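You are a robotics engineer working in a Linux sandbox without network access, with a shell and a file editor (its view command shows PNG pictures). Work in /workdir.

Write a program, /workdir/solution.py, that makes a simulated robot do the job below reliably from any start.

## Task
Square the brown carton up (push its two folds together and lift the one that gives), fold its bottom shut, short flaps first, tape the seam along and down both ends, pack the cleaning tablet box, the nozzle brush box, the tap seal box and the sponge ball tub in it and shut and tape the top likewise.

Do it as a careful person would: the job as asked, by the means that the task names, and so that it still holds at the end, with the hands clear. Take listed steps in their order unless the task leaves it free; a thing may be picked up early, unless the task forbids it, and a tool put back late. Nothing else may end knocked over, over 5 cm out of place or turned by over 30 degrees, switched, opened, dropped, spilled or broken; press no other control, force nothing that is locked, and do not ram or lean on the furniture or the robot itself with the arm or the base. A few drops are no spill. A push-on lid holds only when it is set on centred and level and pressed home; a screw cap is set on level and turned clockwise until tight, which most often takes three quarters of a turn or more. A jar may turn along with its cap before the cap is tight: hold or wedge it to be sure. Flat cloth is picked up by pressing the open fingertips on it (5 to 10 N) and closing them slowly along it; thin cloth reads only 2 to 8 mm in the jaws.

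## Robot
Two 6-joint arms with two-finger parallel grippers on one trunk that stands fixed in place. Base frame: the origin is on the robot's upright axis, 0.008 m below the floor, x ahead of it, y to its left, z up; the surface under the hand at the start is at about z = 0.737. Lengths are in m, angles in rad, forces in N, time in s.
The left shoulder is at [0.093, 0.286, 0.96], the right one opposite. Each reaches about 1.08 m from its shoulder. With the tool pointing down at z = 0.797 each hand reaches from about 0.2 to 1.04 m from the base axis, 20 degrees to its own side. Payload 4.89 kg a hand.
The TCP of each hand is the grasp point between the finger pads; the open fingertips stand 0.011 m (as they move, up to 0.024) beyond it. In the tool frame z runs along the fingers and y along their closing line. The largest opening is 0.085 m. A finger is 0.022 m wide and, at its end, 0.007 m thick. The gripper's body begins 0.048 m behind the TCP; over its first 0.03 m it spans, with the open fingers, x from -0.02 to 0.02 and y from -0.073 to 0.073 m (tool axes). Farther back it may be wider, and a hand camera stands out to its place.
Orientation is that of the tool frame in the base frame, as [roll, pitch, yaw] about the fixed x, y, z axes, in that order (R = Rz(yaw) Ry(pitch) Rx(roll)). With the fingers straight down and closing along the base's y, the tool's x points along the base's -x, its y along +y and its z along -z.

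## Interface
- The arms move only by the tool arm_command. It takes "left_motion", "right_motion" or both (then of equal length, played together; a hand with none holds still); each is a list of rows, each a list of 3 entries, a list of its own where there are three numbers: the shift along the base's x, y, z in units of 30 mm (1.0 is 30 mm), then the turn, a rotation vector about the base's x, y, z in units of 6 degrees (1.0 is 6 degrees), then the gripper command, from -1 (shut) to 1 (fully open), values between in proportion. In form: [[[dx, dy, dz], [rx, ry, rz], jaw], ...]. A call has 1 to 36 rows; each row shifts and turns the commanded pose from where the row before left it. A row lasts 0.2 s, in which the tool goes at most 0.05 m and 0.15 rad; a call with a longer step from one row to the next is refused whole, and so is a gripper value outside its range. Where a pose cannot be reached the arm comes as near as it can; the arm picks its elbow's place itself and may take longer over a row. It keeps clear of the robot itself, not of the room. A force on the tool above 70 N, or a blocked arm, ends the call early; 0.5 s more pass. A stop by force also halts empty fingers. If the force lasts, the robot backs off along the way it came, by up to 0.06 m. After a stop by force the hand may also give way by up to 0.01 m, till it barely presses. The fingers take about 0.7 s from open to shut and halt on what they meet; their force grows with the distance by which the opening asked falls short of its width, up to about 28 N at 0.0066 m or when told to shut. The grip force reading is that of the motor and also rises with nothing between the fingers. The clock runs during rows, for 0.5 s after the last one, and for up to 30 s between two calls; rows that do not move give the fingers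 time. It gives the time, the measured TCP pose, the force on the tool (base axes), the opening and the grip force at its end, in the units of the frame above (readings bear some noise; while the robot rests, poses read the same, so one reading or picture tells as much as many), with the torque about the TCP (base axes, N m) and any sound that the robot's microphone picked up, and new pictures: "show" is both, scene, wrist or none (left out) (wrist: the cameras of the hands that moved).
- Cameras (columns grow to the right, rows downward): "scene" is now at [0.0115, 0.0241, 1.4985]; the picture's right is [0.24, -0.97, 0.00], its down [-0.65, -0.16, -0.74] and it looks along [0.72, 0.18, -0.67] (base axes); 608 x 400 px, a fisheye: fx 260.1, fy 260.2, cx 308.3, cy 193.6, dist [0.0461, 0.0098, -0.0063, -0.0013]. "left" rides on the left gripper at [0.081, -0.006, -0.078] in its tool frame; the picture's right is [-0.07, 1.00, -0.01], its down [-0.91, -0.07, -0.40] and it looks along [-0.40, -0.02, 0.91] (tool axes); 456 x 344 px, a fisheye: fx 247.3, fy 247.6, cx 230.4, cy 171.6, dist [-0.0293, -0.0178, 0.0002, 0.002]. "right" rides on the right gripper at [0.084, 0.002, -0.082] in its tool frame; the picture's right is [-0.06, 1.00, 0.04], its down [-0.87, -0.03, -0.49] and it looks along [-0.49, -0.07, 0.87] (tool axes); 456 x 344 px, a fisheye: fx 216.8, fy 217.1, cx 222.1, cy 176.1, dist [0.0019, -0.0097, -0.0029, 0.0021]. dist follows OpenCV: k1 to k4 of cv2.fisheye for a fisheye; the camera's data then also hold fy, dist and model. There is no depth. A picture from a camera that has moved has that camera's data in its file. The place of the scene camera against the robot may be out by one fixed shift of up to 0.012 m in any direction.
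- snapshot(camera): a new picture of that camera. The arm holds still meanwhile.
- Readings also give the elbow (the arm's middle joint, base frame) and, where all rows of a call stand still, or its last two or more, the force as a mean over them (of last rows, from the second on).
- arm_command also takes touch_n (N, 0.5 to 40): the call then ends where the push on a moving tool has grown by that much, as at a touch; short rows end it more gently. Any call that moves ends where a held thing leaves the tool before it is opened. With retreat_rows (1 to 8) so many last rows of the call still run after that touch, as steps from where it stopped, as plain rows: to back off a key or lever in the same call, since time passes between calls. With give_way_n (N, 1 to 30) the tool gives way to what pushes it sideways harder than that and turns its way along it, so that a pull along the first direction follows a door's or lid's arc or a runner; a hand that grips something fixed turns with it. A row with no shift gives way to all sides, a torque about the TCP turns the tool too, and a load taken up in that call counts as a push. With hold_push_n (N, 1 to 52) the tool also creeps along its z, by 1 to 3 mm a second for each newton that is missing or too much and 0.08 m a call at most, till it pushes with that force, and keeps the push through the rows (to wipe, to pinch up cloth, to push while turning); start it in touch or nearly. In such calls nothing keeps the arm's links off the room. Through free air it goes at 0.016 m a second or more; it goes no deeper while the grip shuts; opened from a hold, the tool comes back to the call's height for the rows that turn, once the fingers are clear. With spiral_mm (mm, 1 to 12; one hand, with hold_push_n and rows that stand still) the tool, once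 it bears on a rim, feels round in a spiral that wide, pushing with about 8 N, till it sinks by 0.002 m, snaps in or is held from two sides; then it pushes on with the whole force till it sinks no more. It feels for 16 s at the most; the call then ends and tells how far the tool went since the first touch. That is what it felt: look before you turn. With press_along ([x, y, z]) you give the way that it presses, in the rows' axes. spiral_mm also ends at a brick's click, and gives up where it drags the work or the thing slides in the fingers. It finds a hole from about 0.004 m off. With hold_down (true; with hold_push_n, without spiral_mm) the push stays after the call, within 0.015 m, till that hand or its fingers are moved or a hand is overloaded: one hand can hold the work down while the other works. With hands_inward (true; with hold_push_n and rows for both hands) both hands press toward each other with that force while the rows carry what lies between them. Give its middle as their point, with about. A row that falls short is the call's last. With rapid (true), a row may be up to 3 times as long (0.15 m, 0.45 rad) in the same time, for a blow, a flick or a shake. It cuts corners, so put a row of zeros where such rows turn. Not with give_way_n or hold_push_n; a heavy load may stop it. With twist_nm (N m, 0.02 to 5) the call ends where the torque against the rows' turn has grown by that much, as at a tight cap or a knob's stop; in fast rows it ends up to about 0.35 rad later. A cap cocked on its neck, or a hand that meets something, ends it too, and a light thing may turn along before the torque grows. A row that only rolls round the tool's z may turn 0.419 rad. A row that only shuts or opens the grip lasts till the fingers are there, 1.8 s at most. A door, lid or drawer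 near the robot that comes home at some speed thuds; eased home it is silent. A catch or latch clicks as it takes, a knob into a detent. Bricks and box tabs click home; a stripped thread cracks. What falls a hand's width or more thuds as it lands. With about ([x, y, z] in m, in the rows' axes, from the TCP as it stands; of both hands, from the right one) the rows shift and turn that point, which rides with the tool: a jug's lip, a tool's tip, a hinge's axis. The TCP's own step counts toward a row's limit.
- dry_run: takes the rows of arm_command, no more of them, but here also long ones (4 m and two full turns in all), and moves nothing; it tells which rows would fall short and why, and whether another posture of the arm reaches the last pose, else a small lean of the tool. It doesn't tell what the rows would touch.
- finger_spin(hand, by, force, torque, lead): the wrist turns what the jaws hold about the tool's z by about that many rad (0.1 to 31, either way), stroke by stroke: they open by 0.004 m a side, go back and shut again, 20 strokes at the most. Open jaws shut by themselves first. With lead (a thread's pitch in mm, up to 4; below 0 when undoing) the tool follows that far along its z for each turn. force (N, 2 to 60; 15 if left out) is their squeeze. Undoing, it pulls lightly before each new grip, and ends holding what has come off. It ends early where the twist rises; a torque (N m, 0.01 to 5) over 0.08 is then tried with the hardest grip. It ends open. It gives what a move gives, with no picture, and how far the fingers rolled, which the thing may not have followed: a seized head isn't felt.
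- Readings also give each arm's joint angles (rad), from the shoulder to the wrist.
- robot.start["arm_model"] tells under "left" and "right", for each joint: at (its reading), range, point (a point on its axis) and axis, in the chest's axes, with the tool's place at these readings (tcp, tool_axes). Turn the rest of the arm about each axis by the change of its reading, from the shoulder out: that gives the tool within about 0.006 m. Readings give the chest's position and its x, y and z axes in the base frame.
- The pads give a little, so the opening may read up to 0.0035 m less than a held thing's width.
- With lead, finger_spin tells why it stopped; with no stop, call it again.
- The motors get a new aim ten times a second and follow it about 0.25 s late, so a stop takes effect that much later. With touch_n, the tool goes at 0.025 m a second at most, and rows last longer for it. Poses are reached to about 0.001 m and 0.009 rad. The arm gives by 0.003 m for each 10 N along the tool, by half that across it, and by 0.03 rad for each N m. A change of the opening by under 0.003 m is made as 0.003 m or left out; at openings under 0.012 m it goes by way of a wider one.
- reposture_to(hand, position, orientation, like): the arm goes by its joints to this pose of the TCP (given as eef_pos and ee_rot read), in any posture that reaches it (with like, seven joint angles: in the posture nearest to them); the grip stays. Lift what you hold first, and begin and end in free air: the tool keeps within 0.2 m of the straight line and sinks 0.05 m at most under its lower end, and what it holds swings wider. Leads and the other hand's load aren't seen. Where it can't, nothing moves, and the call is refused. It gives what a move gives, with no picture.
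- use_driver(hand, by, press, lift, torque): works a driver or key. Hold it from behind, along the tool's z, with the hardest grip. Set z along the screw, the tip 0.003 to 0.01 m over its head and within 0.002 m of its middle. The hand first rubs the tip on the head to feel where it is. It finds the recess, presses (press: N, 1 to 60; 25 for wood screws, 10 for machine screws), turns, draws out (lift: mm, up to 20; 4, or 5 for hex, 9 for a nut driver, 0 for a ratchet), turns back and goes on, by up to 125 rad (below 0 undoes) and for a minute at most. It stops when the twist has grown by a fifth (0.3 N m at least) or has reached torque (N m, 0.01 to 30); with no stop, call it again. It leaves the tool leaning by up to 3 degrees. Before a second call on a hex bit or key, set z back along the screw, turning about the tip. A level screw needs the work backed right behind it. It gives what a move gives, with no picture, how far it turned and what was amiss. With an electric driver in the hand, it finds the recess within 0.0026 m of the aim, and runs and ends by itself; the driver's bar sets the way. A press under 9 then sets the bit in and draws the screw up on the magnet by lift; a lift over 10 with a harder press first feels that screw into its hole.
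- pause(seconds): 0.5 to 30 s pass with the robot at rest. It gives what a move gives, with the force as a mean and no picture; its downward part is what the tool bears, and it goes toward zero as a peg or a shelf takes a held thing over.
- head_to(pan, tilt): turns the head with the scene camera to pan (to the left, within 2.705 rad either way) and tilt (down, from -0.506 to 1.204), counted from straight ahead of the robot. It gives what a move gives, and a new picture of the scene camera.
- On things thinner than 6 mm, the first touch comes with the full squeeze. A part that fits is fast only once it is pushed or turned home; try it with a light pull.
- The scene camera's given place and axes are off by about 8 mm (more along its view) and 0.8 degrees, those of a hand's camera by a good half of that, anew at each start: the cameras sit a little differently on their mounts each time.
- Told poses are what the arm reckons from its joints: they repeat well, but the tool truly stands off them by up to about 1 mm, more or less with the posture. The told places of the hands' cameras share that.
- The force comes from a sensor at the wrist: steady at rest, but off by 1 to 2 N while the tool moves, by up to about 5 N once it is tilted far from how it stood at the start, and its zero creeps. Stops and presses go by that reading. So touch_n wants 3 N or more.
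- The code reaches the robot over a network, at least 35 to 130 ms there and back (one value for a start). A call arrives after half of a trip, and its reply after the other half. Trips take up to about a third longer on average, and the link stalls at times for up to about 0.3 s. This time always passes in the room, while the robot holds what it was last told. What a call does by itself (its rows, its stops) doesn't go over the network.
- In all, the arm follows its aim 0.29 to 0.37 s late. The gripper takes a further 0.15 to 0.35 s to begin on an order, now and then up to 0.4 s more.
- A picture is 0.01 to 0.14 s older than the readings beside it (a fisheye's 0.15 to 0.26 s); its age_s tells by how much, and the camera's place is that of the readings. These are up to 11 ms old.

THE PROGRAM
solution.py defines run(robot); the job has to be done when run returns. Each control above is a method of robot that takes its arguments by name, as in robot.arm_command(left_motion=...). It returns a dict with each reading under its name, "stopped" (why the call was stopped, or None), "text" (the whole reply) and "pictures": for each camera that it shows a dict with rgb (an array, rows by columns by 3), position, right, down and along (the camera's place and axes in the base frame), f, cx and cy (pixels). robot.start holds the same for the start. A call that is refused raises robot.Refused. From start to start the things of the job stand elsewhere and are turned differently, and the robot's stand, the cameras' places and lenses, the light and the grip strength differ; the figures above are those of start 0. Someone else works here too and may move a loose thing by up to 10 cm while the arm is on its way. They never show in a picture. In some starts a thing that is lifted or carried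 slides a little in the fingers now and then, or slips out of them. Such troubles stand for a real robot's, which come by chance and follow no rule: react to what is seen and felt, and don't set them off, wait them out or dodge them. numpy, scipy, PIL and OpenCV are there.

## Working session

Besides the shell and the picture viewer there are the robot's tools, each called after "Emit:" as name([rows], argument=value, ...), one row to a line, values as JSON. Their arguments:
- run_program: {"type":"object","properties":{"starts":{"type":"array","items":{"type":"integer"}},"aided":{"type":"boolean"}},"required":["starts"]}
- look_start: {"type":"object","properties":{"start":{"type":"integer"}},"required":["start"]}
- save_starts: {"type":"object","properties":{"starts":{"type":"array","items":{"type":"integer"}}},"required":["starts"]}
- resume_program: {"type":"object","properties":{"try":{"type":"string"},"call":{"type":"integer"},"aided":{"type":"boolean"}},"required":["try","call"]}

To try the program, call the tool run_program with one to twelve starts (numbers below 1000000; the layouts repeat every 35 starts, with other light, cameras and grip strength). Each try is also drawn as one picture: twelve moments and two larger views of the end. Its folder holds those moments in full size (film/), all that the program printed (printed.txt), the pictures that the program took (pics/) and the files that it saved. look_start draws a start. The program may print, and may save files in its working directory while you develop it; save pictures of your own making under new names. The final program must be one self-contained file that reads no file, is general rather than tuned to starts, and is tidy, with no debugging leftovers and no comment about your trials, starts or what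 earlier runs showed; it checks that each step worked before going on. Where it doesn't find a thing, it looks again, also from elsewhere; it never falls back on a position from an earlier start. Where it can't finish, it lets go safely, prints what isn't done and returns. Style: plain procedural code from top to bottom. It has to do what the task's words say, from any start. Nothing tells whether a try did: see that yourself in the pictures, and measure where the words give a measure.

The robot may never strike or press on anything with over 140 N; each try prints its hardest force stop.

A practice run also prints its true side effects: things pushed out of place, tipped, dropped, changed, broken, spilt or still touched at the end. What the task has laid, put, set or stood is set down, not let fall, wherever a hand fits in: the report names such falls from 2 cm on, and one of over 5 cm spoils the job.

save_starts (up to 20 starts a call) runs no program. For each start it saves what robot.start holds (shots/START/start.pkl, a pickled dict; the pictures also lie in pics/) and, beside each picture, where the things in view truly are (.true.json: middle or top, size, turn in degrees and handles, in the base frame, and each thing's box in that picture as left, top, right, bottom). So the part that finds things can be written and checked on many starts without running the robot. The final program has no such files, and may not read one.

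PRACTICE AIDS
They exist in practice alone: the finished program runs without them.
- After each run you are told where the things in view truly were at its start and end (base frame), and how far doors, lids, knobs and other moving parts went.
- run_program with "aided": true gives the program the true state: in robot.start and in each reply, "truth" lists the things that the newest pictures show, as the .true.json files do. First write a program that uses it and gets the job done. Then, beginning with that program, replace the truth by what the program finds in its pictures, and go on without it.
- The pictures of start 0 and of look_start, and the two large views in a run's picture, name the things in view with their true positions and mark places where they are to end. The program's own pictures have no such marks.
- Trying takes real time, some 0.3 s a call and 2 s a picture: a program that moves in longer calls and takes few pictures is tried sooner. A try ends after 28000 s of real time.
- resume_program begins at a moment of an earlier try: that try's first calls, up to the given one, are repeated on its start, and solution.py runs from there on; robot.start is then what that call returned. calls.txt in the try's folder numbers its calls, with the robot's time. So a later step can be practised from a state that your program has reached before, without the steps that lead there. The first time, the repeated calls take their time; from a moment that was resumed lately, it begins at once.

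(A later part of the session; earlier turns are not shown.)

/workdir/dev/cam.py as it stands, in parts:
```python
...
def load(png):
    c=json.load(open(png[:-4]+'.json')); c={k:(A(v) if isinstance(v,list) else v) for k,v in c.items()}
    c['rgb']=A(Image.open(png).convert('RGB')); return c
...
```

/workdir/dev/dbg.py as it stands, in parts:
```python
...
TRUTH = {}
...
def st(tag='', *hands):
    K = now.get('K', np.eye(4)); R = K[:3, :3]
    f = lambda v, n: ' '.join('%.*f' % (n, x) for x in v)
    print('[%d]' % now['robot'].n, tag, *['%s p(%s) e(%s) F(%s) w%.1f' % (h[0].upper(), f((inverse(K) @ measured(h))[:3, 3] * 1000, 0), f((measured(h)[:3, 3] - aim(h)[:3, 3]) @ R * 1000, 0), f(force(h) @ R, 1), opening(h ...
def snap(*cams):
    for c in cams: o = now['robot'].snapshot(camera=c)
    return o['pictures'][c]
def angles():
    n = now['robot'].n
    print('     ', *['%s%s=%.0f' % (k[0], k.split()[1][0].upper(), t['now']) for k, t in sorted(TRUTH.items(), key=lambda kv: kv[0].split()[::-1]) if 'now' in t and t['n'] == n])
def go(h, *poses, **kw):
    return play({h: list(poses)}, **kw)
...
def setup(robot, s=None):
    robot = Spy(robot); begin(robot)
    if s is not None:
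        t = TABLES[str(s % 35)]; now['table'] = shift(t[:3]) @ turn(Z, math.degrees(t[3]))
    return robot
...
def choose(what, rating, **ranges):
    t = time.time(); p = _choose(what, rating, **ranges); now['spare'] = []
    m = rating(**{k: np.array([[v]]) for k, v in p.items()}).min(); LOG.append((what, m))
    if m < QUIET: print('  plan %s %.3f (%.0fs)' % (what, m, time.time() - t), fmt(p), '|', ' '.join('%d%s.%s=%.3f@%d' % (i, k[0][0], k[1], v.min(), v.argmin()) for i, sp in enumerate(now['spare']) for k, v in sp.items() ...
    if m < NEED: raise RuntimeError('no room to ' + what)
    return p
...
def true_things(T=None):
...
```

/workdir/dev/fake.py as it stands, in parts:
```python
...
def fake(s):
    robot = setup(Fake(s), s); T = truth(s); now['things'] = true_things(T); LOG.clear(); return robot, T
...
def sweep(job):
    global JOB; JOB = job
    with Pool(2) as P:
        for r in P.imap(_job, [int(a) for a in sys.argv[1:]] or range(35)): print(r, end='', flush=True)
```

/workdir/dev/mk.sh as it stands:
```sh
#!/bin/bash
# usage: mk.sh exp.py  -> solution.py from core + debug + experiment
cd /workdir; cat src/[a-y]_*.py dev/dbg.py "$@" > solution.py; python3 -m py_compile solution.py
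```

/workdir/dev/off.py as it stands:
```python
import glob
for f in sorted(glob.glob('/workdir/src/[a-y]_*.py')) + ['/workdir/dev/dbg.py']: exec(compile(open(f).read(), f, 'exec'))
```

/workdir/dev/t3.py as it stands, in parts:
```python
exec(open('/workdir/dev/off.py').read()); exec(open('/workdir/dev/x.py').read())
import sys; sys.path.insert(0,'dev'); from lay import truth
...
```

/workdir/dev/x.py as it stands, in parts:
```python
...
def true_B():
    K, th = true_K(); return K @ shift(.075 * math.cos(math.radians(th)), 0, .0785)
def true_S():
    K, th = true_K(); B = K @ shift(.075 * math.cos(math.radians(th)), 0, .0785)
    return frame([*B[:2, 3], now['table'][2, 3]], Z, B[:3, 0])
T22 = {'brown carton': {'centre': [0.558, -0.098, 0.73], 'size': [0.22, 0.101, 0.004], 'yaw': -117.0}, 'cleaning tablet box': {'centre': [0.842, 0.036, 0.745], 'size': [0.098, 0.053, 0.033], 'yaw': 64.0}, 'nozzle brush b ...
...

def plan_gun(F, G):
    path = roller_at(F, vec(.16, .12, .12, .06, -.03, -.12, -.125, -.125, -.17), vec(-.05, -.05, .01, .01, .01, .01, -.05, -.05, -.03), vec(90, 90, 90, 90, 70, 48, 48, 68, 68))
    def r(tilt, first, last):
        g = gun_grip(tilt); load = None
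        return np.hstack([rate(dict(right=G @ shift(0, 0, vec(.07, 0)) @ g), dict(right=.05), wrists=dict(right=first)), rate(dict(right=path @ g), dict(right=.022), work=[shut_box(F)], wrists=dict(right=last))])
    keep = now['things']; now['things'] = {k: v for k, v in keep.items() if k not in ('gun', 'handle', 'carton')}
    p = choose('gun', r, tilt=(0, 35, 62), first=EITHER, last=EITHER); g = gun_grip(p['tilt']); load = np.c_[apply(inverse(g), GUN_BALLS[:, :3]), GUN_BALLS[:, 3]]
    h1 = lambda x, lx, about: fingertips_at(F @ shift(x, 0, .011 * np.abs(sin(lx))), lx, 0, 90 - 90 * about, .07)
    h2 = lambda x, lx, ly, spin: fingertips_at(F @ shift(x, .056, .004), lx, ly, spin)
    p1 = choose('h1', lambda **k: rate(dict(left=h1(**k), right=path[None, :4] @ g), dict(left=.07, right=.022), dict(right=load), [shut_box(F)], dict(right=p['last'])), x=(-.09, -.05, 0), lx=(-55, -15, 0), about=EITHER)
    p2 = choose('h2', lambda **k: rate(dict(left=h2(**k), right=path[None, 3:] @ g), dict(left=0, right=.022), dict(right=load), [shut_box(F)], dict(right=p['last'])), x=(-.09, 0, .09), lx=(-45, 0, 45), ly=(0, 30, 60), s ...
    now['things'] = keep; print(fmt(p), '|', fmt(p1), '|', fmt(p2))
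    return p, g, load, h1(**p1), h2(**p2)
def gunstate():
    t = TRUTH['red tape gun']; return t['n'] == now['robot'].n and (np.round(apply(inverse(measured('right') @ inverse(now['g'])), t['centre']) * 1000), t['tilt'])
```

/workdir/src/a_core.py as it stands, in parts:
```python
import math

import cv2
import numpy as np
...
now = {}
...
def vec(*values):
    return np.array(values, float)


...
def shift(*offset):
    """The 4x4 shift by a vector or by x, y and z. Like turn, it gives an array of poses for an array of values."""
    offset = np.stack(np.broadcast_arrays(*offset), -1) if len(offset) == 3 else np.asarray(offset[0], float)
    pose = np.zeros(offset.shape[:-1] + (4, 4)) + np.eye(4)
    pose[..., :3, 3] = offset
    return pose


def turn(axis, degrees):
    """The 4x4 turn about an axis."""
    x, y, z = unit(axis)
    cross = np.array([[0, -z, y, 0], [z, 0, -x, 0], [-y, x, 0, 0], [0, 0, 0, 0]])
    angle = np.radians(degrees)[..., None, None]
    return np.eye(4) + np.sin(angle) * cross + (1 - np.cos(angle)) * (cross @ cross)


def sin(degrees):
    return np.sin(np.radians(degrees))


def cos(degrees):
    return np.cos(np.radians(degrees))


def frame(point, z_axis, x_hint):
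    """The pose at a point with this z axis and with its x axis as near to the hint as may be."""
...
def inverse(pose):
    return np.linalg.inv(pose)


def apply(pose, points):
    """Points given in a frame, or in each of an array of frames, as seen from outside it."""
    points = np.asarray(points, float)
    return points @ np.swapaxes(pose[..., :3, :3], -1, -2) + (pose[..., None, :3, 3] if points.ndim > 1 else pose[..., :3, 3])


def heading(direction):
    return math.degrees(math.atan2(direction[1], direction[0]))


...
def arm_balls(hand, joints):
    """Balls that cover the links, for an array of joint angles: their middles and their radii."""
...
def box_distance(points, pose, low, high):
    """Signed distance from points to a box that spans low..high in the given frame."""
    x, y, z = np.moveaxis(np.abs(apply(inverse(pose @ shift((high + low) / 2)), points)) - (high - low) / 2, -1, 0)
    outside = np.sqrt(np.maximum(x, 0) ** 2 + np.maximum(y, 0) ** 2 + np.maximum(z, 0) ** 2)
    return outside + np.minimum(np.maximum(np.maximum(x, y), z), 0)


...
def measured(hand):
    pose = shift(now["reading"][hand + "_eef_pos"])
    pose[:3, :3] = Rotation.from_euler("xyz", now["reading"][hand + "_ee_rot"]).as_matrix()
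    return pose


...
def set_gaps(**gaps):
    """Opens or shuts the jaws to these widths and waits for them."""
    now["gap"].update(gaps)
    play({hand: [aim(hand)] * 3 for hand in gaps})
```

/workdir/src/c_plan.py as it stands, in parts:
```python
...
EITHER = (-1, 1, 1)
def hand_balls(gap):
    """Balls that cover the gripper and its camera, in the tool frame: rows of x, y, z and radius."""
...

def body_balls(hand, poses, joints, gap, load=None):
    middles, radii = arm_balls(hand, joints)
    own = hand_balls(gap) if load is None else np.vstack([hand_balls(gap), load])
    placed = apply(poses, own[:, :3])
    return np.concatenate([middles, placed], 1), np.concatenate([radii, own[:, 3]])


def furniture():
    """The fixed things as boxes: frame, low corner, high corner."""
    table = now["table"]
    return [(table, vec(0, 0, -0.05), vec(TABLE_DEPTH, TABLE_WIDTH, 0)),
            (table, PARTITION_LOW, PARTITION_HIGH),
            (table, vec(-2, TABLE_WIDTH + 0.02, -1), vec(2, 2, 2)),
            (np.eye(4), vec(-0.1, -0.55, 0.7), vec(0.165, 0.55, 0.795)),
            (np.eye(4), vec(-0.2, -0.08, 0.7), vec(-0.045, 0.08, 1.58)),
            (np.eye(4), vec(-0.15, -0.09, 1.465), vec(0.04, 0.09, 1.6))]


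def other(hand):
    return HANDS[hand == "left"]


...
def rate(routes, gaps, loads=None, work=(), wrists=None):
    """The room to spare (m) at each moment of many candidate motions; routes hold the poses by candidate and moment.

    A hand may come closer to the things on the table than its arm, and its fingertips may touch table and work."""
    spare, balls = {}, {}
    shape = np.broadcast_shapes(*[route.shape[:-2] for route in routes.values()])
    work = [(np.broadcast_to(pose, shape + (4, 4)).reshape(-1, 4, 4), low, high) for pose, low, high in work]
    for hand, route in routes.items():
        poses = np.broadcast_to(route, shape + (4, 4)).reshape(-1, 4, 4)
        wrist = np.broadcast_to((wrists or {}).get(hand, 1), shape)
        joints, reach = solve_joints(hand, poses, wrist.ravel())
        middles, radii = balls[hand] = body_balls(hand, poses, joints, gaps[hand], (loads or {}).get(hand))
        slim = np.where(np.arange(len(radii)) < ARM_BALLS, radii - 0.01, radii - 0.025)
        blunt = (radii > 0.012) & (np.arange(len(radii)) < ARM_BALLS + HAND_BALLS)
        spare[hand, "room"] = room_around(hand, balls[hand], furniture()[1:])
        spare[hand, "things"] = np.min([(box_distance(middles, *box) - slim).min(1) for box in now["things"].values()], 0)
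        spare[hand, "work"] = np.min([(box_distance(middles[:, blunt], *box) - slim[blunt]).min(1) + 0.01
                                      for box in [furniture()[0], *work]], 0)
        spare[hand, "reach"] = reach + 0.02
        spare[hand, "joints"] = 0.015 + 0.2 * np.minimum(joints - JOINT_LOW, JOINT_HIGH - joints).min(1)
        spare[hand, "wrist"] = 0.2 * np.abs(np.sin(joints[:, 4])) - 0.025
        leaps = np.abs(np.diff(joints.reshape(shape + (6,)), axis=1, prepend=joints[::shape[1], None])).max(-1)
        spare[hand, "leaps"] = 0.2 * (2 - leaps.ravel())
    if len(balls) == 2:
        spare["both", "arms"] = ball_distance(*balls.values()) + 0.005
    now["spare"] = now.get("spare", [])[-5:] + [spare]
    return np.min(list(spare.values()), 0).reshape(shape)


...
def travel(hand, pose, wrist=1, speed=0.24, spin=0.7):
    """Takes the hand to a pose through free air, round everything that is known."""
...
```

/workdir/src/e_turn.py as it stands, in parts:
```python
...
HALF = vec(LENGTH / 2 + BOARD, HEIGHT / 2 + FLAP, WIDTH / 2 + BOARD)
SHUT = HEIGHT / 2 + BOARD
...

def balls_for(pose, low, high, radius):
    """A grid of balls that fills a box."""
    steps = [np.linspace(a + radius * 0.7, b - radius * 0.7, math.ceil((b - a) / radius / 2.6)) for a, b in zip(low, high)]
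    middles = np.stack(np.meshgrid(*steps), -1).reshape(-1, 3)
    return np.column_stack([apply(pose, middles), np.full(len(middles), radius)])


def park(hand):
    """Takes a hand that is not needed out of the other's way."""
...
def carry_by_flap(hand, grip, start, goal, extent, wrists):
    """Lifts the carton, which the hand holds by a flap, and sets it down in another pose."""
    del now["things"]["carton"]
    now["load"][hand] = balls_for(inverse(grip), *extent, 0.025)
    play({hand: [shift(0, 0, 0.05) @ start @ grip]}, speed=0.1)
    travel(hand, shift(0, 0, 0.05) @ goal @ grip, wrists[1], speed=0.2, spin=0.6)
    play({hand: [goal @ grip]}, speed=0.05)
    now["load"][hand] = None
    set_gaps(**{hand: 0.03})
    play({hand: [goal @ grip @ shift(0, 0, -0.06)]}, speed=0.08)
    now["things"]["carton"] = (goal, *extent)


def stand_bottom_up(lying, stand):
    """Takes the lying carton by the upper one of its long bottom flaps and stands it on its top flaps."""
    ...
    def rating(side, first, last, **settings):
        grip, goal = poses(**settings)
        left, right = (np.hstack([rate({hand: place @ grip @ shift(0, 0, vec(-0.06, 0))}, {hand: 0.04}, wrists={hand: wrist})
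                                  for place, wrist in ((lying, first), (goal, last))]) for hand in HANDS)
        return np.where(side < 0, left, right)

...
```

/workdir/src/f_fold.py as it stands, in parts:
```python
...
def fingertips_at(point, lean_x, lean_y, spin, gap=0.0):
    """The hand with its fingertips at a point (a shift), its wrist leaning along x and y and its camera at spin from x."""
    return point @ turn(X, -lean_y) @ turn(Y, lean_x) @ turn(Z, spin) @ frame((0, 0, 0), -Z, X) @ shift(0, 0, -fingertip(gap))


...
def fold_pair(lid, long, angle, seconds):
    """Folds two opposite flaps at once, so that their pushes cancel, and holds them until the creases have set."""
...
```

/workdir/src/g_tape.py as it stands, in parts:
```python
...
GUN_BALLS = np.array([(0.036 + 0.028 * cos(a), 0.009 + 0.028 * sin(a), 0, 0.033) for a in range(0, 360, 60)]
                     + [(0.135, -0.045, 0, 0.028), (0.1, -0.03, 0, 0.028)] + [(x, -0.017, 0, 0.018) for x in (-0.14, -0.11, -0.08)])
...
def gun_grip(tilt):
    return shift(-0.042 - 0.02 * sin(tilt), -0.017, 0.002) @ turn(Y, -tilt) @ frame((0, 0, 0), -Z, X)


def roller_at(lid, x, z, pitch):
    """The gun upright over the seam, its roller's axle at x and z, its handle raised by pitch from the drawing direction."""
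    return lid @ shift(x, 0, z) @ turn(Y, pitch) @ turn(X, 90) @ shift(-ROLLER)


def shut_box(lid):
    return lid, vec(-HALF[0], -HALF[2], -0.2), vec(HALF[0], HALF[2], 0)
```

Emit:
resume_program(try="043_start22", call=73, aided=true)

```text
start 22: the program crashed; ended at 288 s after 19 calls; force stops 0; side effects: parcel back bottom is still touched; parcel gun is still touched; picture: runs/046_start22/film.png
truly, at the start (base frame, m): brown carton middle [0.558, -0.098, 0.73], turned -117.0 degrees; cleaning tablet box middle [0.842, 0.036, 0.745], turned 64.0 degrees; brown carton inside top [0.518, -0.078, 0.807], turned -117.0 degrees; nozzle brush box middle [0.618, 0.096, 0.742], turned 154.0 degrees; tap seal box middle [0.765, 0.122, 0.742], turned 70.0 degrees; sponge ball tub middle [0.654, 0.258, 0.745], turned -111.0 degrees; brown carton back top flap middle [0.569, -0.272, 0.739], turned to 0.0 degrees (shut 90.0, open 0.0); brown carton front top flap middle [0.637, -0.138, 0.73], turned to 0.0 degrees (shut 90.0, open 0.0); brown carton left top flap middle [0.65, -0.105, 0.737], turned to 0.0 degrees (shut 90.0, open 0.0); brown carton back wall middle [0.49, -0.232, 0.739], turned to 178.0 degrees (shut 90.0, open 0.0); brown carton left wall middle [0.574, -0.067, 0.737], turned to 2.0 degrees (shut 90.0, open 0.0); brown carton back bottom flap middle [0.411, -0.192, 0.739], turned to 0.0 degrees (shut 90.0, open 0.0); brown carton front bottom flap middle [0.479, -0.058, 0.73], turned to 0.0 degrees (shut 90.0, open 0.0); brown carton left bottom flap middle [0.498, -0.028, 0.737], turned to 0.0 degrees (shut 90.0, open 0.0); carton leaflet middle [0.908, -0.309, 0.861], turned -123.0 degrees; red tape gun middle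 [0.48, -0.425, 0.757], turned -30.0 degrees
truly, at the end (base frame, m): brown carton middle [0.489, -0.082, 0.855], turned -73.0 degrees; cleaning tablet box middle [0.842, 0.036, 0.745], turned 64.0 degrees; brown carton inside top [0.563, -0.059, 0.899], turned -73.0 degrees; nozzle brush box middle [0.618, 0.096, 0.742], turned 154.0 degrees; tap seal box middle [0.765, 0.122, 0.742], turned 70.0 degrees; sponge ball tub middle [0.654, 0.258, 0.745], turned -111.0 degrees; brown carton left bottom flap middle [0.541, 0.011, 0.901], turned to 90.8 degrees (shut 90.0, open 0.0); red tape gun middle [0.568, -0.084, 1.067], turned -74.0 degrees; brown carton back bottom flap middle [0.6, -0.049, 0.905], turned to 90.4 degrees (shut 90.0, open 0.0); brown carton left wall middle [0.53, 0.047, 0.855], turned to 89.7 degrees (shut 90.0, open 0.0); brown carton back wall middle [0.637, -0.037, 0.855], turned to 90.3 degrees (shut 90.0, open 0.0); brown carton front bottom flap middle [0.526, -0.071, 0.905], turned to 90.4 degrees (shut 90.0, open 0.0); brown carton left top flap middle [0.53, 0.047, 0.77], turned to -0.0 degrees (shut 90.0, open 0.0); brown carton right bottom flap middle [0.585, -0.13, 0.901], turned to 90.7 degrees (shut 90.0, open 0.0); brown carton right wall middle [0.596, -0.167, 0.855], turned to 89.7 degrees (shut 90.0, open 0.0); brown carton front top flap middle [0.489, -0.082, 0.766], turned to -0.4 degrees (shut 90.0, open 0.0)
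truly, parts that move: brown carton back top flap turns from 90 (shut) to 0 (open) degrees: 0 at the start, 0 to 0 on the way, 0 at the end; brown carton front top flap turns from 90 (shut) to 0 (open) degrees: 0 at the start, -0.4 to 0.9 on the way, -0.4 at the end; brown carton left top flap turns from 90 (shut) to 0 (open) degrees: 0 at the start, 0 to 0 on the way, -0 at the end; brown carton back wall turns from 90 (shut) to 0 (open) degrees: 178 at the start, 90.3 to 178 on the way, 90.3 at the end; brown carton left wall turns from 90 (shut) to 0 (open) degrees: 2 at the start, 2 to 89.7 on the way, 89.7 at the end; brown carton back bottom flap turns from 90 (shut) to 0 (open) degrees: 0 at the start, 0 to 90.4 on the way, 90.4 at the end; brown carton front bottom flap turns from 90 (shut) to 0 (open) degrees: 0 at the start, 0 to 90.4 on the way, 90.4 at the end; brown carton left bottom flap turns from 90 (shut) to 0 (open) degrees: 0 at the start, 0 to 90.8 on the way, 90.8 at the end
[2] hold L p(-55 1 17) e(1 1 6) F(2.7 -1.1 22.3) w72.5
  [3] ['heard: rip']
[4] [ 0.118 -0.05  90.   ] L p(-55 1 17) e(1 1 6) F(2.6 -1.0 22.1) w72.5 R p(153 -2 149) e(1 -0 0) F(3.5 -0.8 -1.6) w22.4
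      gun (array([-0.,  0.,  1.]), 90) box [ -0.  -0. -53.] [90.3, 90.3]
  [5] ['heard: rip']
[6] [ 0.118 -0.01  90.   ] L p(-55 1 17) e(1 1 6) F(2.3 -1.2 22.1) w72.5 R p(153 -3 188) e(2 -1 -1) F(3.1 -0.7 -3.3) w22.4
      gun (array([-0., -0.,  0.]), 90) box [ -0.  -0. -53.] [90.3, 90.3]
[8] [ 0.1115  0.009  90.    ] L p(-55 1 17) e(1 1 6) F(2.6 -1.1 22.0) w72.5 R p(145 -2 208) e(0 -0 1) F(1.1 -0.4 -1.1) w22.4
      gun (array([-0.,  1.,  0.]), 90) box [ -0.  -0. -53.] [90.3, 90.3]
  [9] ['heard: rip']
[10] [ 0.06   0.008 90.   ] L p(-55 1 17) e(1 1 6) F(3.4 -1.1 21.9) w72.5 R p(94 -3 209) e(1 -1 3) F(0.8 -0.7 7.2) w22.4
      gun (array([-0., -0.,  1.]), 90) box [ -0.  -0. -53.] [90.4, 90.4]
      bB=90 fB=90 lB=91 rB=91 fT=1 lT=-0 bW=90 lW=90 rW=90
[16] side L p(-91 63 25) e(-1 1 6) F(-3.3 -3.0 24.5) w0.0 R p(93 -3 209) e(-1 -1 3) F(-0.0 0.5 6.4) w22.4
  [17] ['heard: rip, rip']
[18] [ 0.     0.008 80.   ] L p(-91 63 25) e(-1 2 6) F(-3.0 -1.7 23.7) w0.0 R p(-2 -3 212) e(-0 -1 3) F(0.5 -0.5 5.0) w22.4
      gun (array([-0., -0.,  0.]), 90) box [  0.   1. -53.] [90.4, 90.4]
  [20] model: ['right lim 0.013', 'arms -0.033']
Traceback (most recent call last):
  File "solution.py", line 882, in run
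    g((0, .008, 80)); snap('right'); g((-.105, .008, 48)); snap('right'); g(*arc(-.1115, [90, 120, 150, 180], (.011, .010), 48)); g((-.1215, -.05, 48)); snap('right')
                                     ~^^^^^^^^^^^^^^^^^^^
  File "solution.py", line 876, in g
    play(dict(right=[roller_at(F, *p) @ grip for p in P]), speed=speed, **k); snap('scene'); st(np.array(P[-1]))
    ~~~~^^^^^^^^^^^^^^^^^^^^^^^^^^^^^^^^^^^^^^^^^^^^^^^^^^^^^^^^^^^^^^^^^^^^
  File "solution.py", line 753, in play
    if any(('part -' in m or 'wall -' in m or 'arms -' in m) for m in msg): raise RuntimeError('model')
                                                                            ^^^^^^^^^^^^^^^^^^^^^^^^^^^
RuntimeError: model
```

```bash
cd /workdir
cat > dev/t6.py <<'E'
exec(open('/workdir/dev/fake.py').read())
QUIET=1; NEED=-9
import os
GH=os.environ.get('GH','right'); HH=other(GH)
xs=vec(.16,.12,.12,.06,.02,-.02,-.06,-.09,-.12,-.125,-.125,-.16); zs=vec(-.05,-.05,.01,.01,.01,.01,.01,.01,.01,-.05,-.05,-.03); al=vec(90,90,90,90,85,78,68,58,48,48,66,66)
def job(robot,T,s):
    tb=now['table']; G=now['things'].pop('gun')[0]; now['things'].pop('handle')
    for h in (.1795,):
      def r(x,y,yaw,tilt,w,x1,l1,y1,ab,x2,lx,ly,sp):
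        F=tb@shift(x,y,h)@turn(Z,yaw); g=gun_grip(tilt); P=roller_at(F,xs,zs,al)@g
        g0=gun_grip(40); load=np.c_[apply(inverse(g0),GUN_BALLS[:,:3]),GUN_BALLS[:,3]][[0,1,2,3,4,5,8,9,10]]
        H1=fingertips_at(F@shift(x1,0,.005),l1,0,90-90*ab+y1,.07); H2=fingertips_at(F@shift(x2,.058,.005),lx,ly,sp)
        return np.hstack([rate({GH:P[:,:4],HH:H1},{GH:.022,HH:.07},{GH:load},[shut_box(F)],{GH:w}),rate({GH:P[:,3:],HH:H2},{GH:.022,HH:0},{GH:load},[shut_box(F)],{GH:w})])
      choose('t',r,x=(.11,.125,.25),y=(.28,.42,.47),yaw=(-60,0,50) if GH=='right' else (-180,-120,-70),tilt=(25,40,62),w=EITHER,x1=(-.09,-.05,0),l1=(-50,-15,0),y1=(-1,0,1),ab=EITHER,x2=(-.09,0,.09),lx=(-45,0,45),ly=(0,30,60),sp=(-200,90,200))
sweep(job)
E
export OMP_NUM_THREADS=1 OPENBLAS_NUM_THREADS=1; python3 dev/t6.py 22 0 5 13 29 19 3 11; GH=left python3 dev/t6.py 22 0 5 13 29 19 3 11
```

```text
22 40 (3s)
  plan t 0.047 (3s) x=0.13 y=0.42 yaw=13 tilt=44 w=1 x1=-0.05 l1=-20 y1=0.21 ab=1 x2=0.00 lx=-5 ly=32 sp=73 | 
 0 22 (3s)
  plan t 0.023 (3s) x=0.11 y=0.47 yaw=3 tilt=50 w=1 x1=-0.07 l1=-10 y1=0.43 ab=1 x2=-0.09 lx=-45 ly=53 sp=180 | 0r.room=0.023@0 0r.reach=0.023@0
 5 40 (3s)
  plan t 0.040 (3s) x=0.11 y=0.39 yaw=26 tilt=51 w=1 x1=-0.06 l1=-19 y1=-0.31 ab=1 x2=-0.02 lx=17 ly=44 sp=130 | 
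13 10 (3s)
  plan t 0.010 (3s) x=0.11 y=0.47 yaw=16 tilt=62 w=1 x1=-0.04 l1=-26 y1=0.42 ab=1 x2=-0.03 lx=-25 ly=35 sp=82 | 0r.room=0.010@0
29 6 (3s)
  plan t 0.006 (3s) x=0.11 y=0.43 yaw=23 tilt=62 w=1 x1=-0.06 l1=-18 y1=0.29 ab=1 x2=-0.04 lx=-10 ly=39 sp=-68 | 0r.room=0.006@0 0r.reach=0.007@0 0r.joints=0.008@0 0l.joints=0.014@0
19 -9 (3s)
  plan t -0.009 (3s) x=0.11 y=0.47 yaw=50 tilt=62 w=1 x1=-0.07 l1=-9 y1=-0.07 ab=1 x2=-0.01 lx=-4 ly=28 sp=69 | 0r.room=-0.009@1
 3 21 (3s)
  plan t 0.022 (3s) x=0.11 y=0.47 yaw=3 tilt=52 w=1 x1=-0.08 l1=-20 y1=-0.57 ab=1 x2=-0.07 lx=-28 ly=35 sp=129 | 0r.room=0.022@0 1b.arms=0.024@5
11 0 (3s)
  plan t 0.000 (3s) x=0.11 y=0.47 yaw=16 tilt=62 w=1 x1=-0.04 l1=-20 y1=-0.20 ab=1 x2=-0.03 lx=-29 ly=41 sp=-25 | 0r.room=0.000@0
22 40 (3s)
  plan t 0.041 (3s) x=0.12 y=0.29 yaw=-147 tilt=42 w=1 x1=-0.07 l1=-22 y1=-0.33 ab=1 x2=-0.03 lx=17 ly=35 sp=76 | 
 0 26 (3s)
  plan t 0.027 (3s) x=0.11 y=0.30 yaw=-126 tilt=45 w=1 x1=-0.05 l1=-14 y1=-1 ab=1 x2=0.01 lx=-7 ly=14 sp=95 | 0r.reach=0.033@0 0b.arms=0.027@3 1l.reach=0.030@5 1b.arms=0.027@2
 5 40 (3s)
  plan t 0.041 (3s) x=0.13 y=0.36 yaw=-154 tilt=49 w=1 x1=-0.06 l1=-17 y1=0.07 ab=1 x2=0.03 lx=11 ly=31 sp=75 | 
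13 40 (3s)
  plan t 0.043 (3s) x=0.13 y=0.42 yaw=-94 tilt=32 w=1 x1=-0.04 l1=-23 y1=-0.18 ab=1 x2=-0.01 lx=-32 ly=46 sp=52 | 
29 40 (3s)
  plan t 0.040 (3s) x=0.12 y=0.34 yaw=-146 tilt=40 w=1 x1=-0.04 l1=-23 y1=-0.29 ab=1 x2=0.04 lx=34 ly=35 sp=112 | 
19 34 (3s)
  plan t 0.034 (3s) x=0.11 y=0.34 yaw=-131 tilt=62 w=1 x1=-0.05 l1=-11 y1=0.59 ab=1 x2=-0.07 lx=42 ly=15 sp=-200 | 0b.arms=0.035@3 1l.reach=0.035@5 1b.arms=0.034@2
 3 31 (3s)
  plan t 0.032 (3s) x=0.11 y=0.28 yaw=-124 tilt=52 w=1 x1=-0.07 l1=-14 y1=-0.08 ab=1 x2=-0.05 lx=2 ly=12 sp=107 | 0b.arms=0.032@3 1l.reach=0.035@5 1r.room=0.035@0 1b.arms=0.032@3
11 40 (3s)
  plan t 0.040 (3s) x=0.14 y=0.40 yaw=-97 tilt=35 w=1 x1=-0.04 l1=-30 y1=-0.45 ab=1 x2=-0.03 lx=-35 ly=45 sp=45 | 
```

```bash
cd /workdir && cat > dev/t6.py <<'E'
exec(open('/workdir/dev/fake.py').read())
QUIET=1; NEED=-9
GH='left'; HH=other(GH)
xs=vec(.15,.12,.12,.07,.02,-.02,-.06,-.09,-.12,-.125,-.125,-.15); zs=vec(-.05,-.05,.01,.01,.01,.01,.01,.01,.01,-.05,-.05,-.03); al=vec(90,90,90,92,88,80,68,58,48,48,66,66)
def job(robot,T,s):
    tb=now['table']; allt=list(now['things'].values()); G=now['things'].pop('gun')[0]; now['things'].pop('handle')
    rim=np.array([(a,b,.02) for a in np.linspace(-.1135,.1135,7) for b in np.linspace(-.0785,.0785,5)])
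    def r(x,y,yaw,tilt,w0,x1,l1,ab,x2,lx,ly,sp):
        out=[]; S=tb@shift(x,y,0)@turn(Z,yaw); g=gun_grip(tilt)
        out.append(np.min([box_distance(apply(S,rim),*b).min(-1) for b in allt],0)+.015)
        out.append(rate({GH:G@shift(0,0,vec(.06,0))@g},{GH:.05},wrists={GH:w0}))
        for h in (.1795,.108):
          F=S@shift(0,0,h); P=roller_at(F,xs,zs,al)@g
          g0=gun_grip(35); load=np.c_[apply(inverse(g0),GUN_BALLS[:,:3]),GUN_BALLS[:,3]][[0,1,2,3,4,5,8,9,10]]
          H1=fingertips_at(F@shift(x1,0,.005),l1,0,90-90*ab,.07); H2=fingertips_at(F@shift(x2,.058,.005),lx,ly,sp)
          out+=[rate({GH:P[:,:4],HH:H1},{GH:.022,HH:.07},{GH:load},[shut_box(F)]),rate({GH:P[:,3:],HH:H2},{GH:.022,HH:0},{GH:load},[shut_box(F)])]
        return np.hstack(out)
    choose('t',r,x=(.11,.125,.25),y=(.28,.4,.47),yaw=(-170,-115,-70),tilt=(0,35,62),w0=EITHER,x1=(-.09,-.05,0),l1=(-50,-15,0),ab=EITHER,x2=(-.09,0,.09),lx=(-45,0,45),ly=(0,30,60),sp=(-90,90,270))
sweep(job)
E
export OMP_NUM_THREADS=1 OPENBLAS_NUM_THREADS=1; python3 dev/t6.py | paste - - | sed 's/plan t//; s/\t */ /' | cut -c1-220
```

```text
 0 35 (5s) 0.035 (5s) x=0.11 y=0.28 yaw=-122 tilt=47 w0=1 x1=-0.06 l1=-14 ab=1 x2=-0.00 lx=-18 ly=14 sp=91 | 2b.arms=0.035@3 4b.arms=0.035@3
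 1 29 (5s) 0.030 (5s) x=0.11 y=0.41 yaw=-97 tilt=35 w0=1 x1=-0.04 l1=-21 ab=1 x2=0.01 lx=-3 ly=22 sp=101 | 0l.room=0.030@0 1b.arms=0.035@2 2b.arms=0.032@2 4b.arms=0.032@2
 2 40 (5s) 0.040 (5s) x=0.11 y=0.36 yaw=-108 tilt=37 w0=1 x1=-0.06 l1=-19 ab=1 x2=0.00 lx=-13 ly=32 sp=71 | 
 3 37 (5s) 0.037 (5s) x=0.11 y=0.30 yaw=-125 tilt=47 w0=1 x1=-0.04 l1=-16 ab=1 x2=0.05 lx=-33 ly=15 sp=58 | 
 4 35 (5s) 0.036 (5s) x=0.11 y=0.37 yaw=-106 tilt=22 w0=1 x1=-0.07 l1=-15 ab=1 x2=0.05 lx=-31 ly=44 sp=97 | 0l.room=0.036@0
 5 32 (5s) 0.032 (5s) x=0.11 y=0.39 yaw=-153 tilt=62 w0=1 x1=-0.04 l1=-15 ab=1 x2=0.03 lx=19 ly=34 sp=16 | 1l.room=0.032@0
 6 0 (5s) -0.000 (5s) x=0.11 y=0.41 yaw=-96 tilt=33 w0=1 x1=-0.07 l1=-18 ab=1 x2=-0.00 lx=-36 ly=37 sp=65 | 0l.joints=-0.000@0
 7 40 (5s) 0.041 (5s) x=0.11 y=0.33 yaw=-107 tilt=47 w0=-1 x1=-0.06 l1=-22 ab=1 x2=0.08 lx=-37 ly=21 sp=95 | 
 8 37 (5s) 0.037 (5s) x=0.11 y=0.33 yaw=-121 tilt=57 w0=1 x1=-0.02 l1=-30 ab=1 x2=-0.07 lx=43 ly=12 sp=123 | 
 9 36 (5s) 0.036 (5s) x=0.11 y=0.42 yaw=-94 tilt=23 w0=1 x1=-0.08 l1=-9 ab=1 x2=0.00 lx=-30 ly=50 sp=59 | 
10 40 (5s) 0.040 (5s) x=0.13 y=0.35 yaw=-151 tilt=60 w0=-1 x1=-0.01 l1=-17 ab=-1 x2=0.04 lx=11 ly=26 sp=130 | 
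11 38 (5s) 0.038 (5s) x=0.13 y=0.39 yaw=-99 tilt=42 w0=1 x1=-0.05 l1=-23 ab=1 x2=-0.03 lx=-37 ly=30 sp=56 | 
12 40 (5s) 0.042 (5s) x=0.11 y=0.34 yaw=-111 tilt=39 w0=1 x1=-0.04 l1=-21 ab=1 x2=-0.00 lx=-13 ly=23 sp=87 | 
13 40 (5s) 0.042 (5s) x=0.11 y=0.42 yaw=-94 tilt=32 w0=1 x1=-0.04 l1=-20 ab=1 x2=-0.01 lx=-30 ly=43 sp=44 | 
14 40 (5s) 0.042 (5s) x=0.12 y=0.30 yaw=-134 tilt=36 w0=1 x1=-0.05 l1=-13 ab=1 x2=0.03 lx=21 ly=34 sp=72 | 
15 5 (5s) 0.005 (5s) x=0.11 y=0.41 yaw=-91 tilt=26 w0=1 x1=-0.04 l1=-18 ab=1 x2=-0.00 lx=-31 ly=41 sp=70 | 0l.room=0.005@0
16 40 (5s) 0.040 (5s) x=0.11 y=0.36 yaw=-104 tilt=36 w0=1 x1=-0.04 l1=-19 ab=1 x2=-0.00 lx=-17 ly=27 sp=98 | 
17 40 (5s) 0.041 (5s) x=0.11 y=0.40 yaw=-99 tilt=31 w0=1 x1=-0.09 l1=-13 ab=1 x2=0.01 lx=-37 ly=40 sp=80 | 
18 39 (5s) 0.039 (5s) x=0.12 y=0.40 yaw=-95 tilt=32 w0=1 x1=-0.04 l1=-26 ab=1 x2=-0.03 lx=-30 ly=42 sp=67 | 
19 -1 (5s) -0.001 (5s) x=0.11 y=0.34 yaw=-142 tilt=52 w0=1 x1=-0.07 l1=-0.48 ab=1 x2=0.03 lx=7 ly=13 sp=89 | 0l.room=-0.001@0
20 39 (5s) 0.040 (5s) x=0.11 y=0.36 yaw=-104 tilt=37 w0=1 x1=-0.05 l1=-17 ab=1 x2=-0.01 lx=-6 ly=24 sp=81 | 
21 38 (5s) 0.038 (5s) x=0.11 y=0.38 yaw=-101 tilt=40 w0=1 x1=-0.06 l1=-21 ab=1 x2=-0.02 lx=-41 ly=28 sp=68 | 
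22 40 (5s) 0.041 (5s) x=0.11 y=0.29 yaw=-144 tilt=42 w0=1 x1=-0.05 l1=-18 ab=1 x2=-0.02 lx=-31 ly=29 sp=87 | 
23 40 (5s) 0.041 (5s) x=0.11 y=0.32 yaw=-112 tilt=37 w0=-1 x1=-0.04 l1=-23 ab=1 x2=0.00 lx=-9 ly=27 sp=66 | 
24 40 (5s) 0.040 (5s) x=0.12 y=0.34 yaw=-110 tilt=39 w0=1 x1=-0.06 l1=-19 ab=1 x2=-0.00 lx=-20 ly=25 sp=81 | 
25 10 (5s) 0.010 (5s) x=0.12 y=0.43 yaw=-95 tilt=26 w0=1 x1=-0.04 l1=-17 ab=1 x2=-0.00 lx=-30 ly=46 sp=77 | 0l.joints=0.010@0
26 37 (5s) 0.038 (5s) x=0.11 y=0.35 yaw=-110 tilt=31 w0=1 x1=-0.05 l1=-20 ab=1 x2=-0.01 lx=-22 ly=32 sp=78 | 
27 40 (5s) 0.042 (5s) x=0.11 y=0.33 yaw=-108 tilt=37 w0=-1 x1=-0.05 l1=-21 ab=1 x2=-0.02 lx=-16 ly=29 sp=72 | 
28 37 (5s) 0.038 (5s) x=0.11 y=0.38 yaw=-99 tilt=39 w0=1 x1=-0.06 l1=-18 ab=1 x2=0.01 lx=-45 ly=29 sp=85 | 
29 40 (5s) 0.041 (5s) x=0.11 y=0.34 yaw=-135 tilt=52 w0=1 x1=-0.05 l1=-16 ab=1 x2=-0.06 lx=36 ly=14 sp=59 | 
30 40 (5s) 0.041 (5s) x=0.11 y=0.32 yaw=-115 tilt=33 w0=1 x1=-0.06 l1=-17 ab=1 x2=-0.01 lx=-16 ly=35 sp=84 | 
31 40 (5s) 0.040 (5s) x=0.11 y=0.34 yaw=-108 tilt=33 w0=-1 x1=-0.06 l1=-19 ab=1 x2=-0.03 lx=-8 ly=28 sp=91 | 
32 39 (5s) 0.039 (5s) x=0.11 y=0.37 yaw=-103 tilt=43 w0=1 x1=-0.06 l1=-20 ab=1 x2=-0.01 lx=-13 ly=17 sp=77 | 
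33 40 (5s) 0.040 (5s) x=0.11 y=0.43 yaw=-95 tilt=28 w0=1 x1=-0.09 l1=-10 ab=1 x2=0.04 lx=-41 ly=44 sp=77 | 
34 39 (5s) 0.039 (5s) x=0.12 y=0.30 yaw=-133 tilt=56 w0=1 x1=-0.06 l1=-17 ab=1 x2=0.05 lx=18 ly=25 sp=93 | 
```

```bash
cd /workdir
python3 - <<'E'
p='src/c_plan.py'; s=open(p).read()
a=s.index("def body_balls"); b=s.index("def furniture")
s=s[:a]+'''def body_balls(hand, poses, joints, gap, load=None):
    """The balls of arm, hand and load; a load is its pose in the tool frame and its own balls."""
    parts = [(poses, hand_balls(gap))] + ([(poses @ load[0], load[1])] if load else [])
    middles, radii = zip(arm_balls(hand, joints), *[(apply(pose, balls[:, :3]), balls[:, 3]) for pose, balls in parts])
    return np.concatenate(middles, 1), np.concatenate(radii)


'''+s[b:]
s=s.replace('''    work = [(np.broadcast_to(pose, shape + (4, 4)).reshape(-1, 4, 4), low, high) for pose, low, high in work]
    for hand, route in routes.items():
        poses = np.broadcast_to(route, shape + (4, 4)).reshape(-1, 4, 4)
''','''
    def listed(pose, *rest):
        return np.broadcast_to(pose, shape + (4, 4)).reshape(-1, 4, 4), *rest

    work = [listed(*box) for box in work]
    loads = {hand: listed(*load) for hand, load in (loads or {}).items()}
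    for hand, route in routes.items():
        poses, = listed(route)
''').replace("(loads or {}).get(hand))","loads.get(hand))")
open(p,'w').write(s)
p='src/e_turn.py'; s=open(p).read()
s=s.replace("def balls_for(pose, low, high, radius):","def balls_for(low, high, radius):").replace("[apply(pose, middles), np.full","[middles, np.full").replace("balls_for(inverse(grip), *extent, 0.025)","inverse(grip), balls_for(*extent, 0.025)")
s=s.replace("        return np.where(side < 0, left, right)","        return np.minimum(np.where(side < 0, left, right), np.where(first == last, 1, 0.03))")
open(p,'w').write(s)
E
cat > src/g_tape.py <<'E'


# ---------------------------------------------------------------- taping
# Gun frame: the origin is its middle, x runs to the nose and z along the roll's axle.

ROLLER, ROLLER_RADIUS = vec(0.1415, -0.0505, 0), 0.012
GUN_BALLS = np.array([(0.036 + 0.028 * cos(a), 0.009 + 0.028 * sin(a), 0, 0.033) for a in range(0, 360, 60)]
                     + [(x, -0.017, 0, 0.018) for x in (-0.14, -0.11, -0.08)] + [(0.135, -0.045, 0, 0.028), (0.1, -0.03, 0, 0.028)])
TAIL = 0.05
TAPING = dict(tilt=(0, 35, 62), camera=EITHER, wrist=EITHER, ahead_x=(-0.09, -0.05, -0.02), ahead_lean=(-40, -15, 0),
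              aside_x=(-0.08, 0, 0.08), aside_lean_x=(-45, 0, 45), aside_lean_y=(0, 30, 55), aside_spin=(-60, 80, 220))


def gun_grip(tilt, camera, **_):
    return (shift(-0.042 - 0.02 * sin(tilt), -0.017, 0.002) @ turn(Y, -tilt) @ frame((0, 0, 0), -Z, X)
            @ turn(Z, 90 - 90 * camera))


def roller_at(lid, x, z, pitch):
    """The gun upright over the seam, its roller's axle at x and z, its handle raised by pitch from the drawing direction."""
    return lid @ shift(x, 0, z) @ turn(Y, pitch) @ turn(X, 90) @ shift(-ROLLER)


def strip(lid):
    """The gun's way up the first end and onto the lid, and from there along the seam and down the far end."""
    corner = HALF[0] - 0.002
    onto = [(0.15, -TAIL, 90), (corner + 0.007, -TAIL, 90), (corner + 0.007, -0.01, 90),
            *[(corner + 0.01 * cos(a), 0.01 * sin(a) - 0.002, 90) for a in (0, 45, 90)], (0.065, 0.008, 92)]
    along = [*[(x, 0.008, pitch) for x, pitch in ((0.02, 88), (-0.02, 80), (-0.06, 68), (-0.09, 58))],
             *[(-corner - 0.01 * sin(a), 0.01 * cos(a) - 0.002, 48) for a in (0, 45, 90)], (-corner - 0.01, -TAIL, 48)]
    cut = [(-corner - 0.01, -TAIL, 66), (-0.15, -TAIL + 0.01, 66)]
    return [roller_at(lid, *np.transpose(part)) for part in (onto, along, cut)]


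def holding_poses(lid, ahead_x, ahead_lean, aside_x, aside_lean_x, aside_lean_y, aside_spin, **_):
    """The free hand astride the seam ahead of the gun, and then beside the seam."""
    return (fingertips_at(lid @ shift(ahead_x, 0, -0.011 * sin(ahead_lean)), ahead_lean, 0, 0, 0.07),
            fingertips_at(lid @ shift(aside_x, 0.056, 0.005), aside_lean_x, aside_lean_y, aside_spin))


def shut_box(lid):
    return lid, vec(-HALF[0], -HALF[2], -0.2), vec(HALF[0], HALF[2], 0)


def rate_taping(lid, gun, settings):
    grip = gun_grip(**settings)
    onto, along, cut = strip(lid)
    routes = onto[..., [0, 5, 6], :, :], np.concatenate([onto[..., 6:, :, :], along, cut], -3)
    return np.hstack([rate({"left": gun @ shift(0, 0, vec(0.06, 0)) @ grip}, {"left": 0.05}, wrists={"left": settings["wrist"]})]
                     + [rate({"left": route @ grip, "right": holding}, {"left": 0.022, "right": gap},
                             {"left": (inverse(grip), GUN_BALLS[:-2])}, [shut_box(lid)])
                        for route, holding, gap in zip(routes, holding_poses(lid, **settings), (0.07, 0))])


def choose_work_place():
    """Where the carton has to stand for both seams to be taped, clear of the other things."""
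    rim = balls_for(-HALF[[0, 2, 1]] * vec(1, 1, 0), vec(HALF[0], HALF[2], 0.04), 0.012)[:, :3]
    others = [box for name, box in now["things"].items() if name != "carton"]
    gun = now["things"]["gun"][0]

    def place(x, y, yaw, **_):
        return now["table"] @ shift(x, y, 0) @ turn(Z, yaw)

    def rating(**settings):
        stand = place(**settings)
        room = np.min([box_distance(apply(stand, rim), *box).min(-1) for box in others], 0)
        return np.hstack([room] + [rate_taping(stand @ shift(0, 0, height + SHUT), gun, settings) for height in (SHUT, HALF[1])])

    with leaving_out("carton", "gun", "handle"):
        return place(**choose("work on the carton", rating, x=(0.11, 0.115, 0.2), y=(0.28, 0.38, 0.47),
                              yaw=(-160, -155 - heading(now["table"][:3, 0]), -80), **TAPING))
E
python3 - <<'E'
p='/workdir/src/c_plan.py'; s=open(p).read()
s=s.replace('''def other(hand):''','''@contextmanager
def leaving_out(*names):
    """For a while these things, which the hands are to touch, are no obstacles."""
    taken = {name: now["things"].pop(name) for name in names if name in now["things"]}
    try:
        yield
    finally:
        now["things"].update(taken)


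def other(hand):''')
open(p,'w').write(s)
p='/workdir/src/a_core.py'; s=open(p).read()
s=s.replace("import math\n","import math\nfrom contextlib import contextmanager\n")
open(p,'w').write(s)
p='/workdir/dev/x.py'; s=open(p).read()
a=s.index("def plan_gun"); b=s.index("def gunstate"); s=s[:a]+s[b:]
s=s.replace("inverse(measured('right') @ inverse(now['g']))","inverse(measured('left') @ inverse(now['g']))")
s+='''
def like_S(S):
    S2 = true_S(); return S2 if S2[:3, 0] @ S[:3, 0] > 0 else S2 @ turn(Z, 180)
'''
open(p,'w').write(s)
E
cat > dev/e5.py <<'E'
def run(robot):
    robot = setup(robot, 22); snap('scene'); TRUTH.update({k: dict(v, n=-1) for k, v in T22.items() if k not in TRUTH})
    now['things'] = true_things(); B = true_B(); S = choose_work_place()
    stand_bottom_up(B, S); snap('scene'); angles()
    F = now['K'] = like_S(S) @ shift(0, 0, .1795); fold_pair(F, False, 153, 12); snap('scene'); angles()
    F = now['K'] = like_S(S) @ shift(0, 0, .1795); print(fold_pair(F, True, 96, 12)); snap('scene'); angles()
    F = now['K'] = like_S(S) @ shift(0, 0, .1795); G = now['things']['gun'][0]; print(inverse(now['table']) @ F)
    with leaving_out('carton', 'gun', 'handle'): p = choose('tape', lambda **k: rate_taping(F, G, k), **TAPING)
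    g = now['g'] = gun_grip(**p); H1, H2 = holding_poses(F, **p); onto, along, cut = strip(F)
    now['gap'].update(right=.07, left=.05); park('right')
    travel('left', G @ shift(0, 0, .06) @ g, p['wrist']); go('left', G @ g, speed=.08); set_gaps(left=0); go('left', G @ shift(0, 0, .06) @ g, speed=.08); snap('left'); print(gunstate())
    del now['things']['gun'], now['things']['handle']; now['load']['left'] = inverse(g), GUN_BALLS
    travel('left', onto[0] @ g)
    travel('right', shift(0, 0, .09) @ H1); go('right', shift(0, 0, -.003) @ H1, speed=.06); snap('scene', 'right', 'left'); print(gunstate()); st('at')
    print('PLAN =', {k: round(float(v), 4) for k, v in p.items()})
E
dev/mk.sh dev/x.py dev/e5.py
```

```text
(no output)
```

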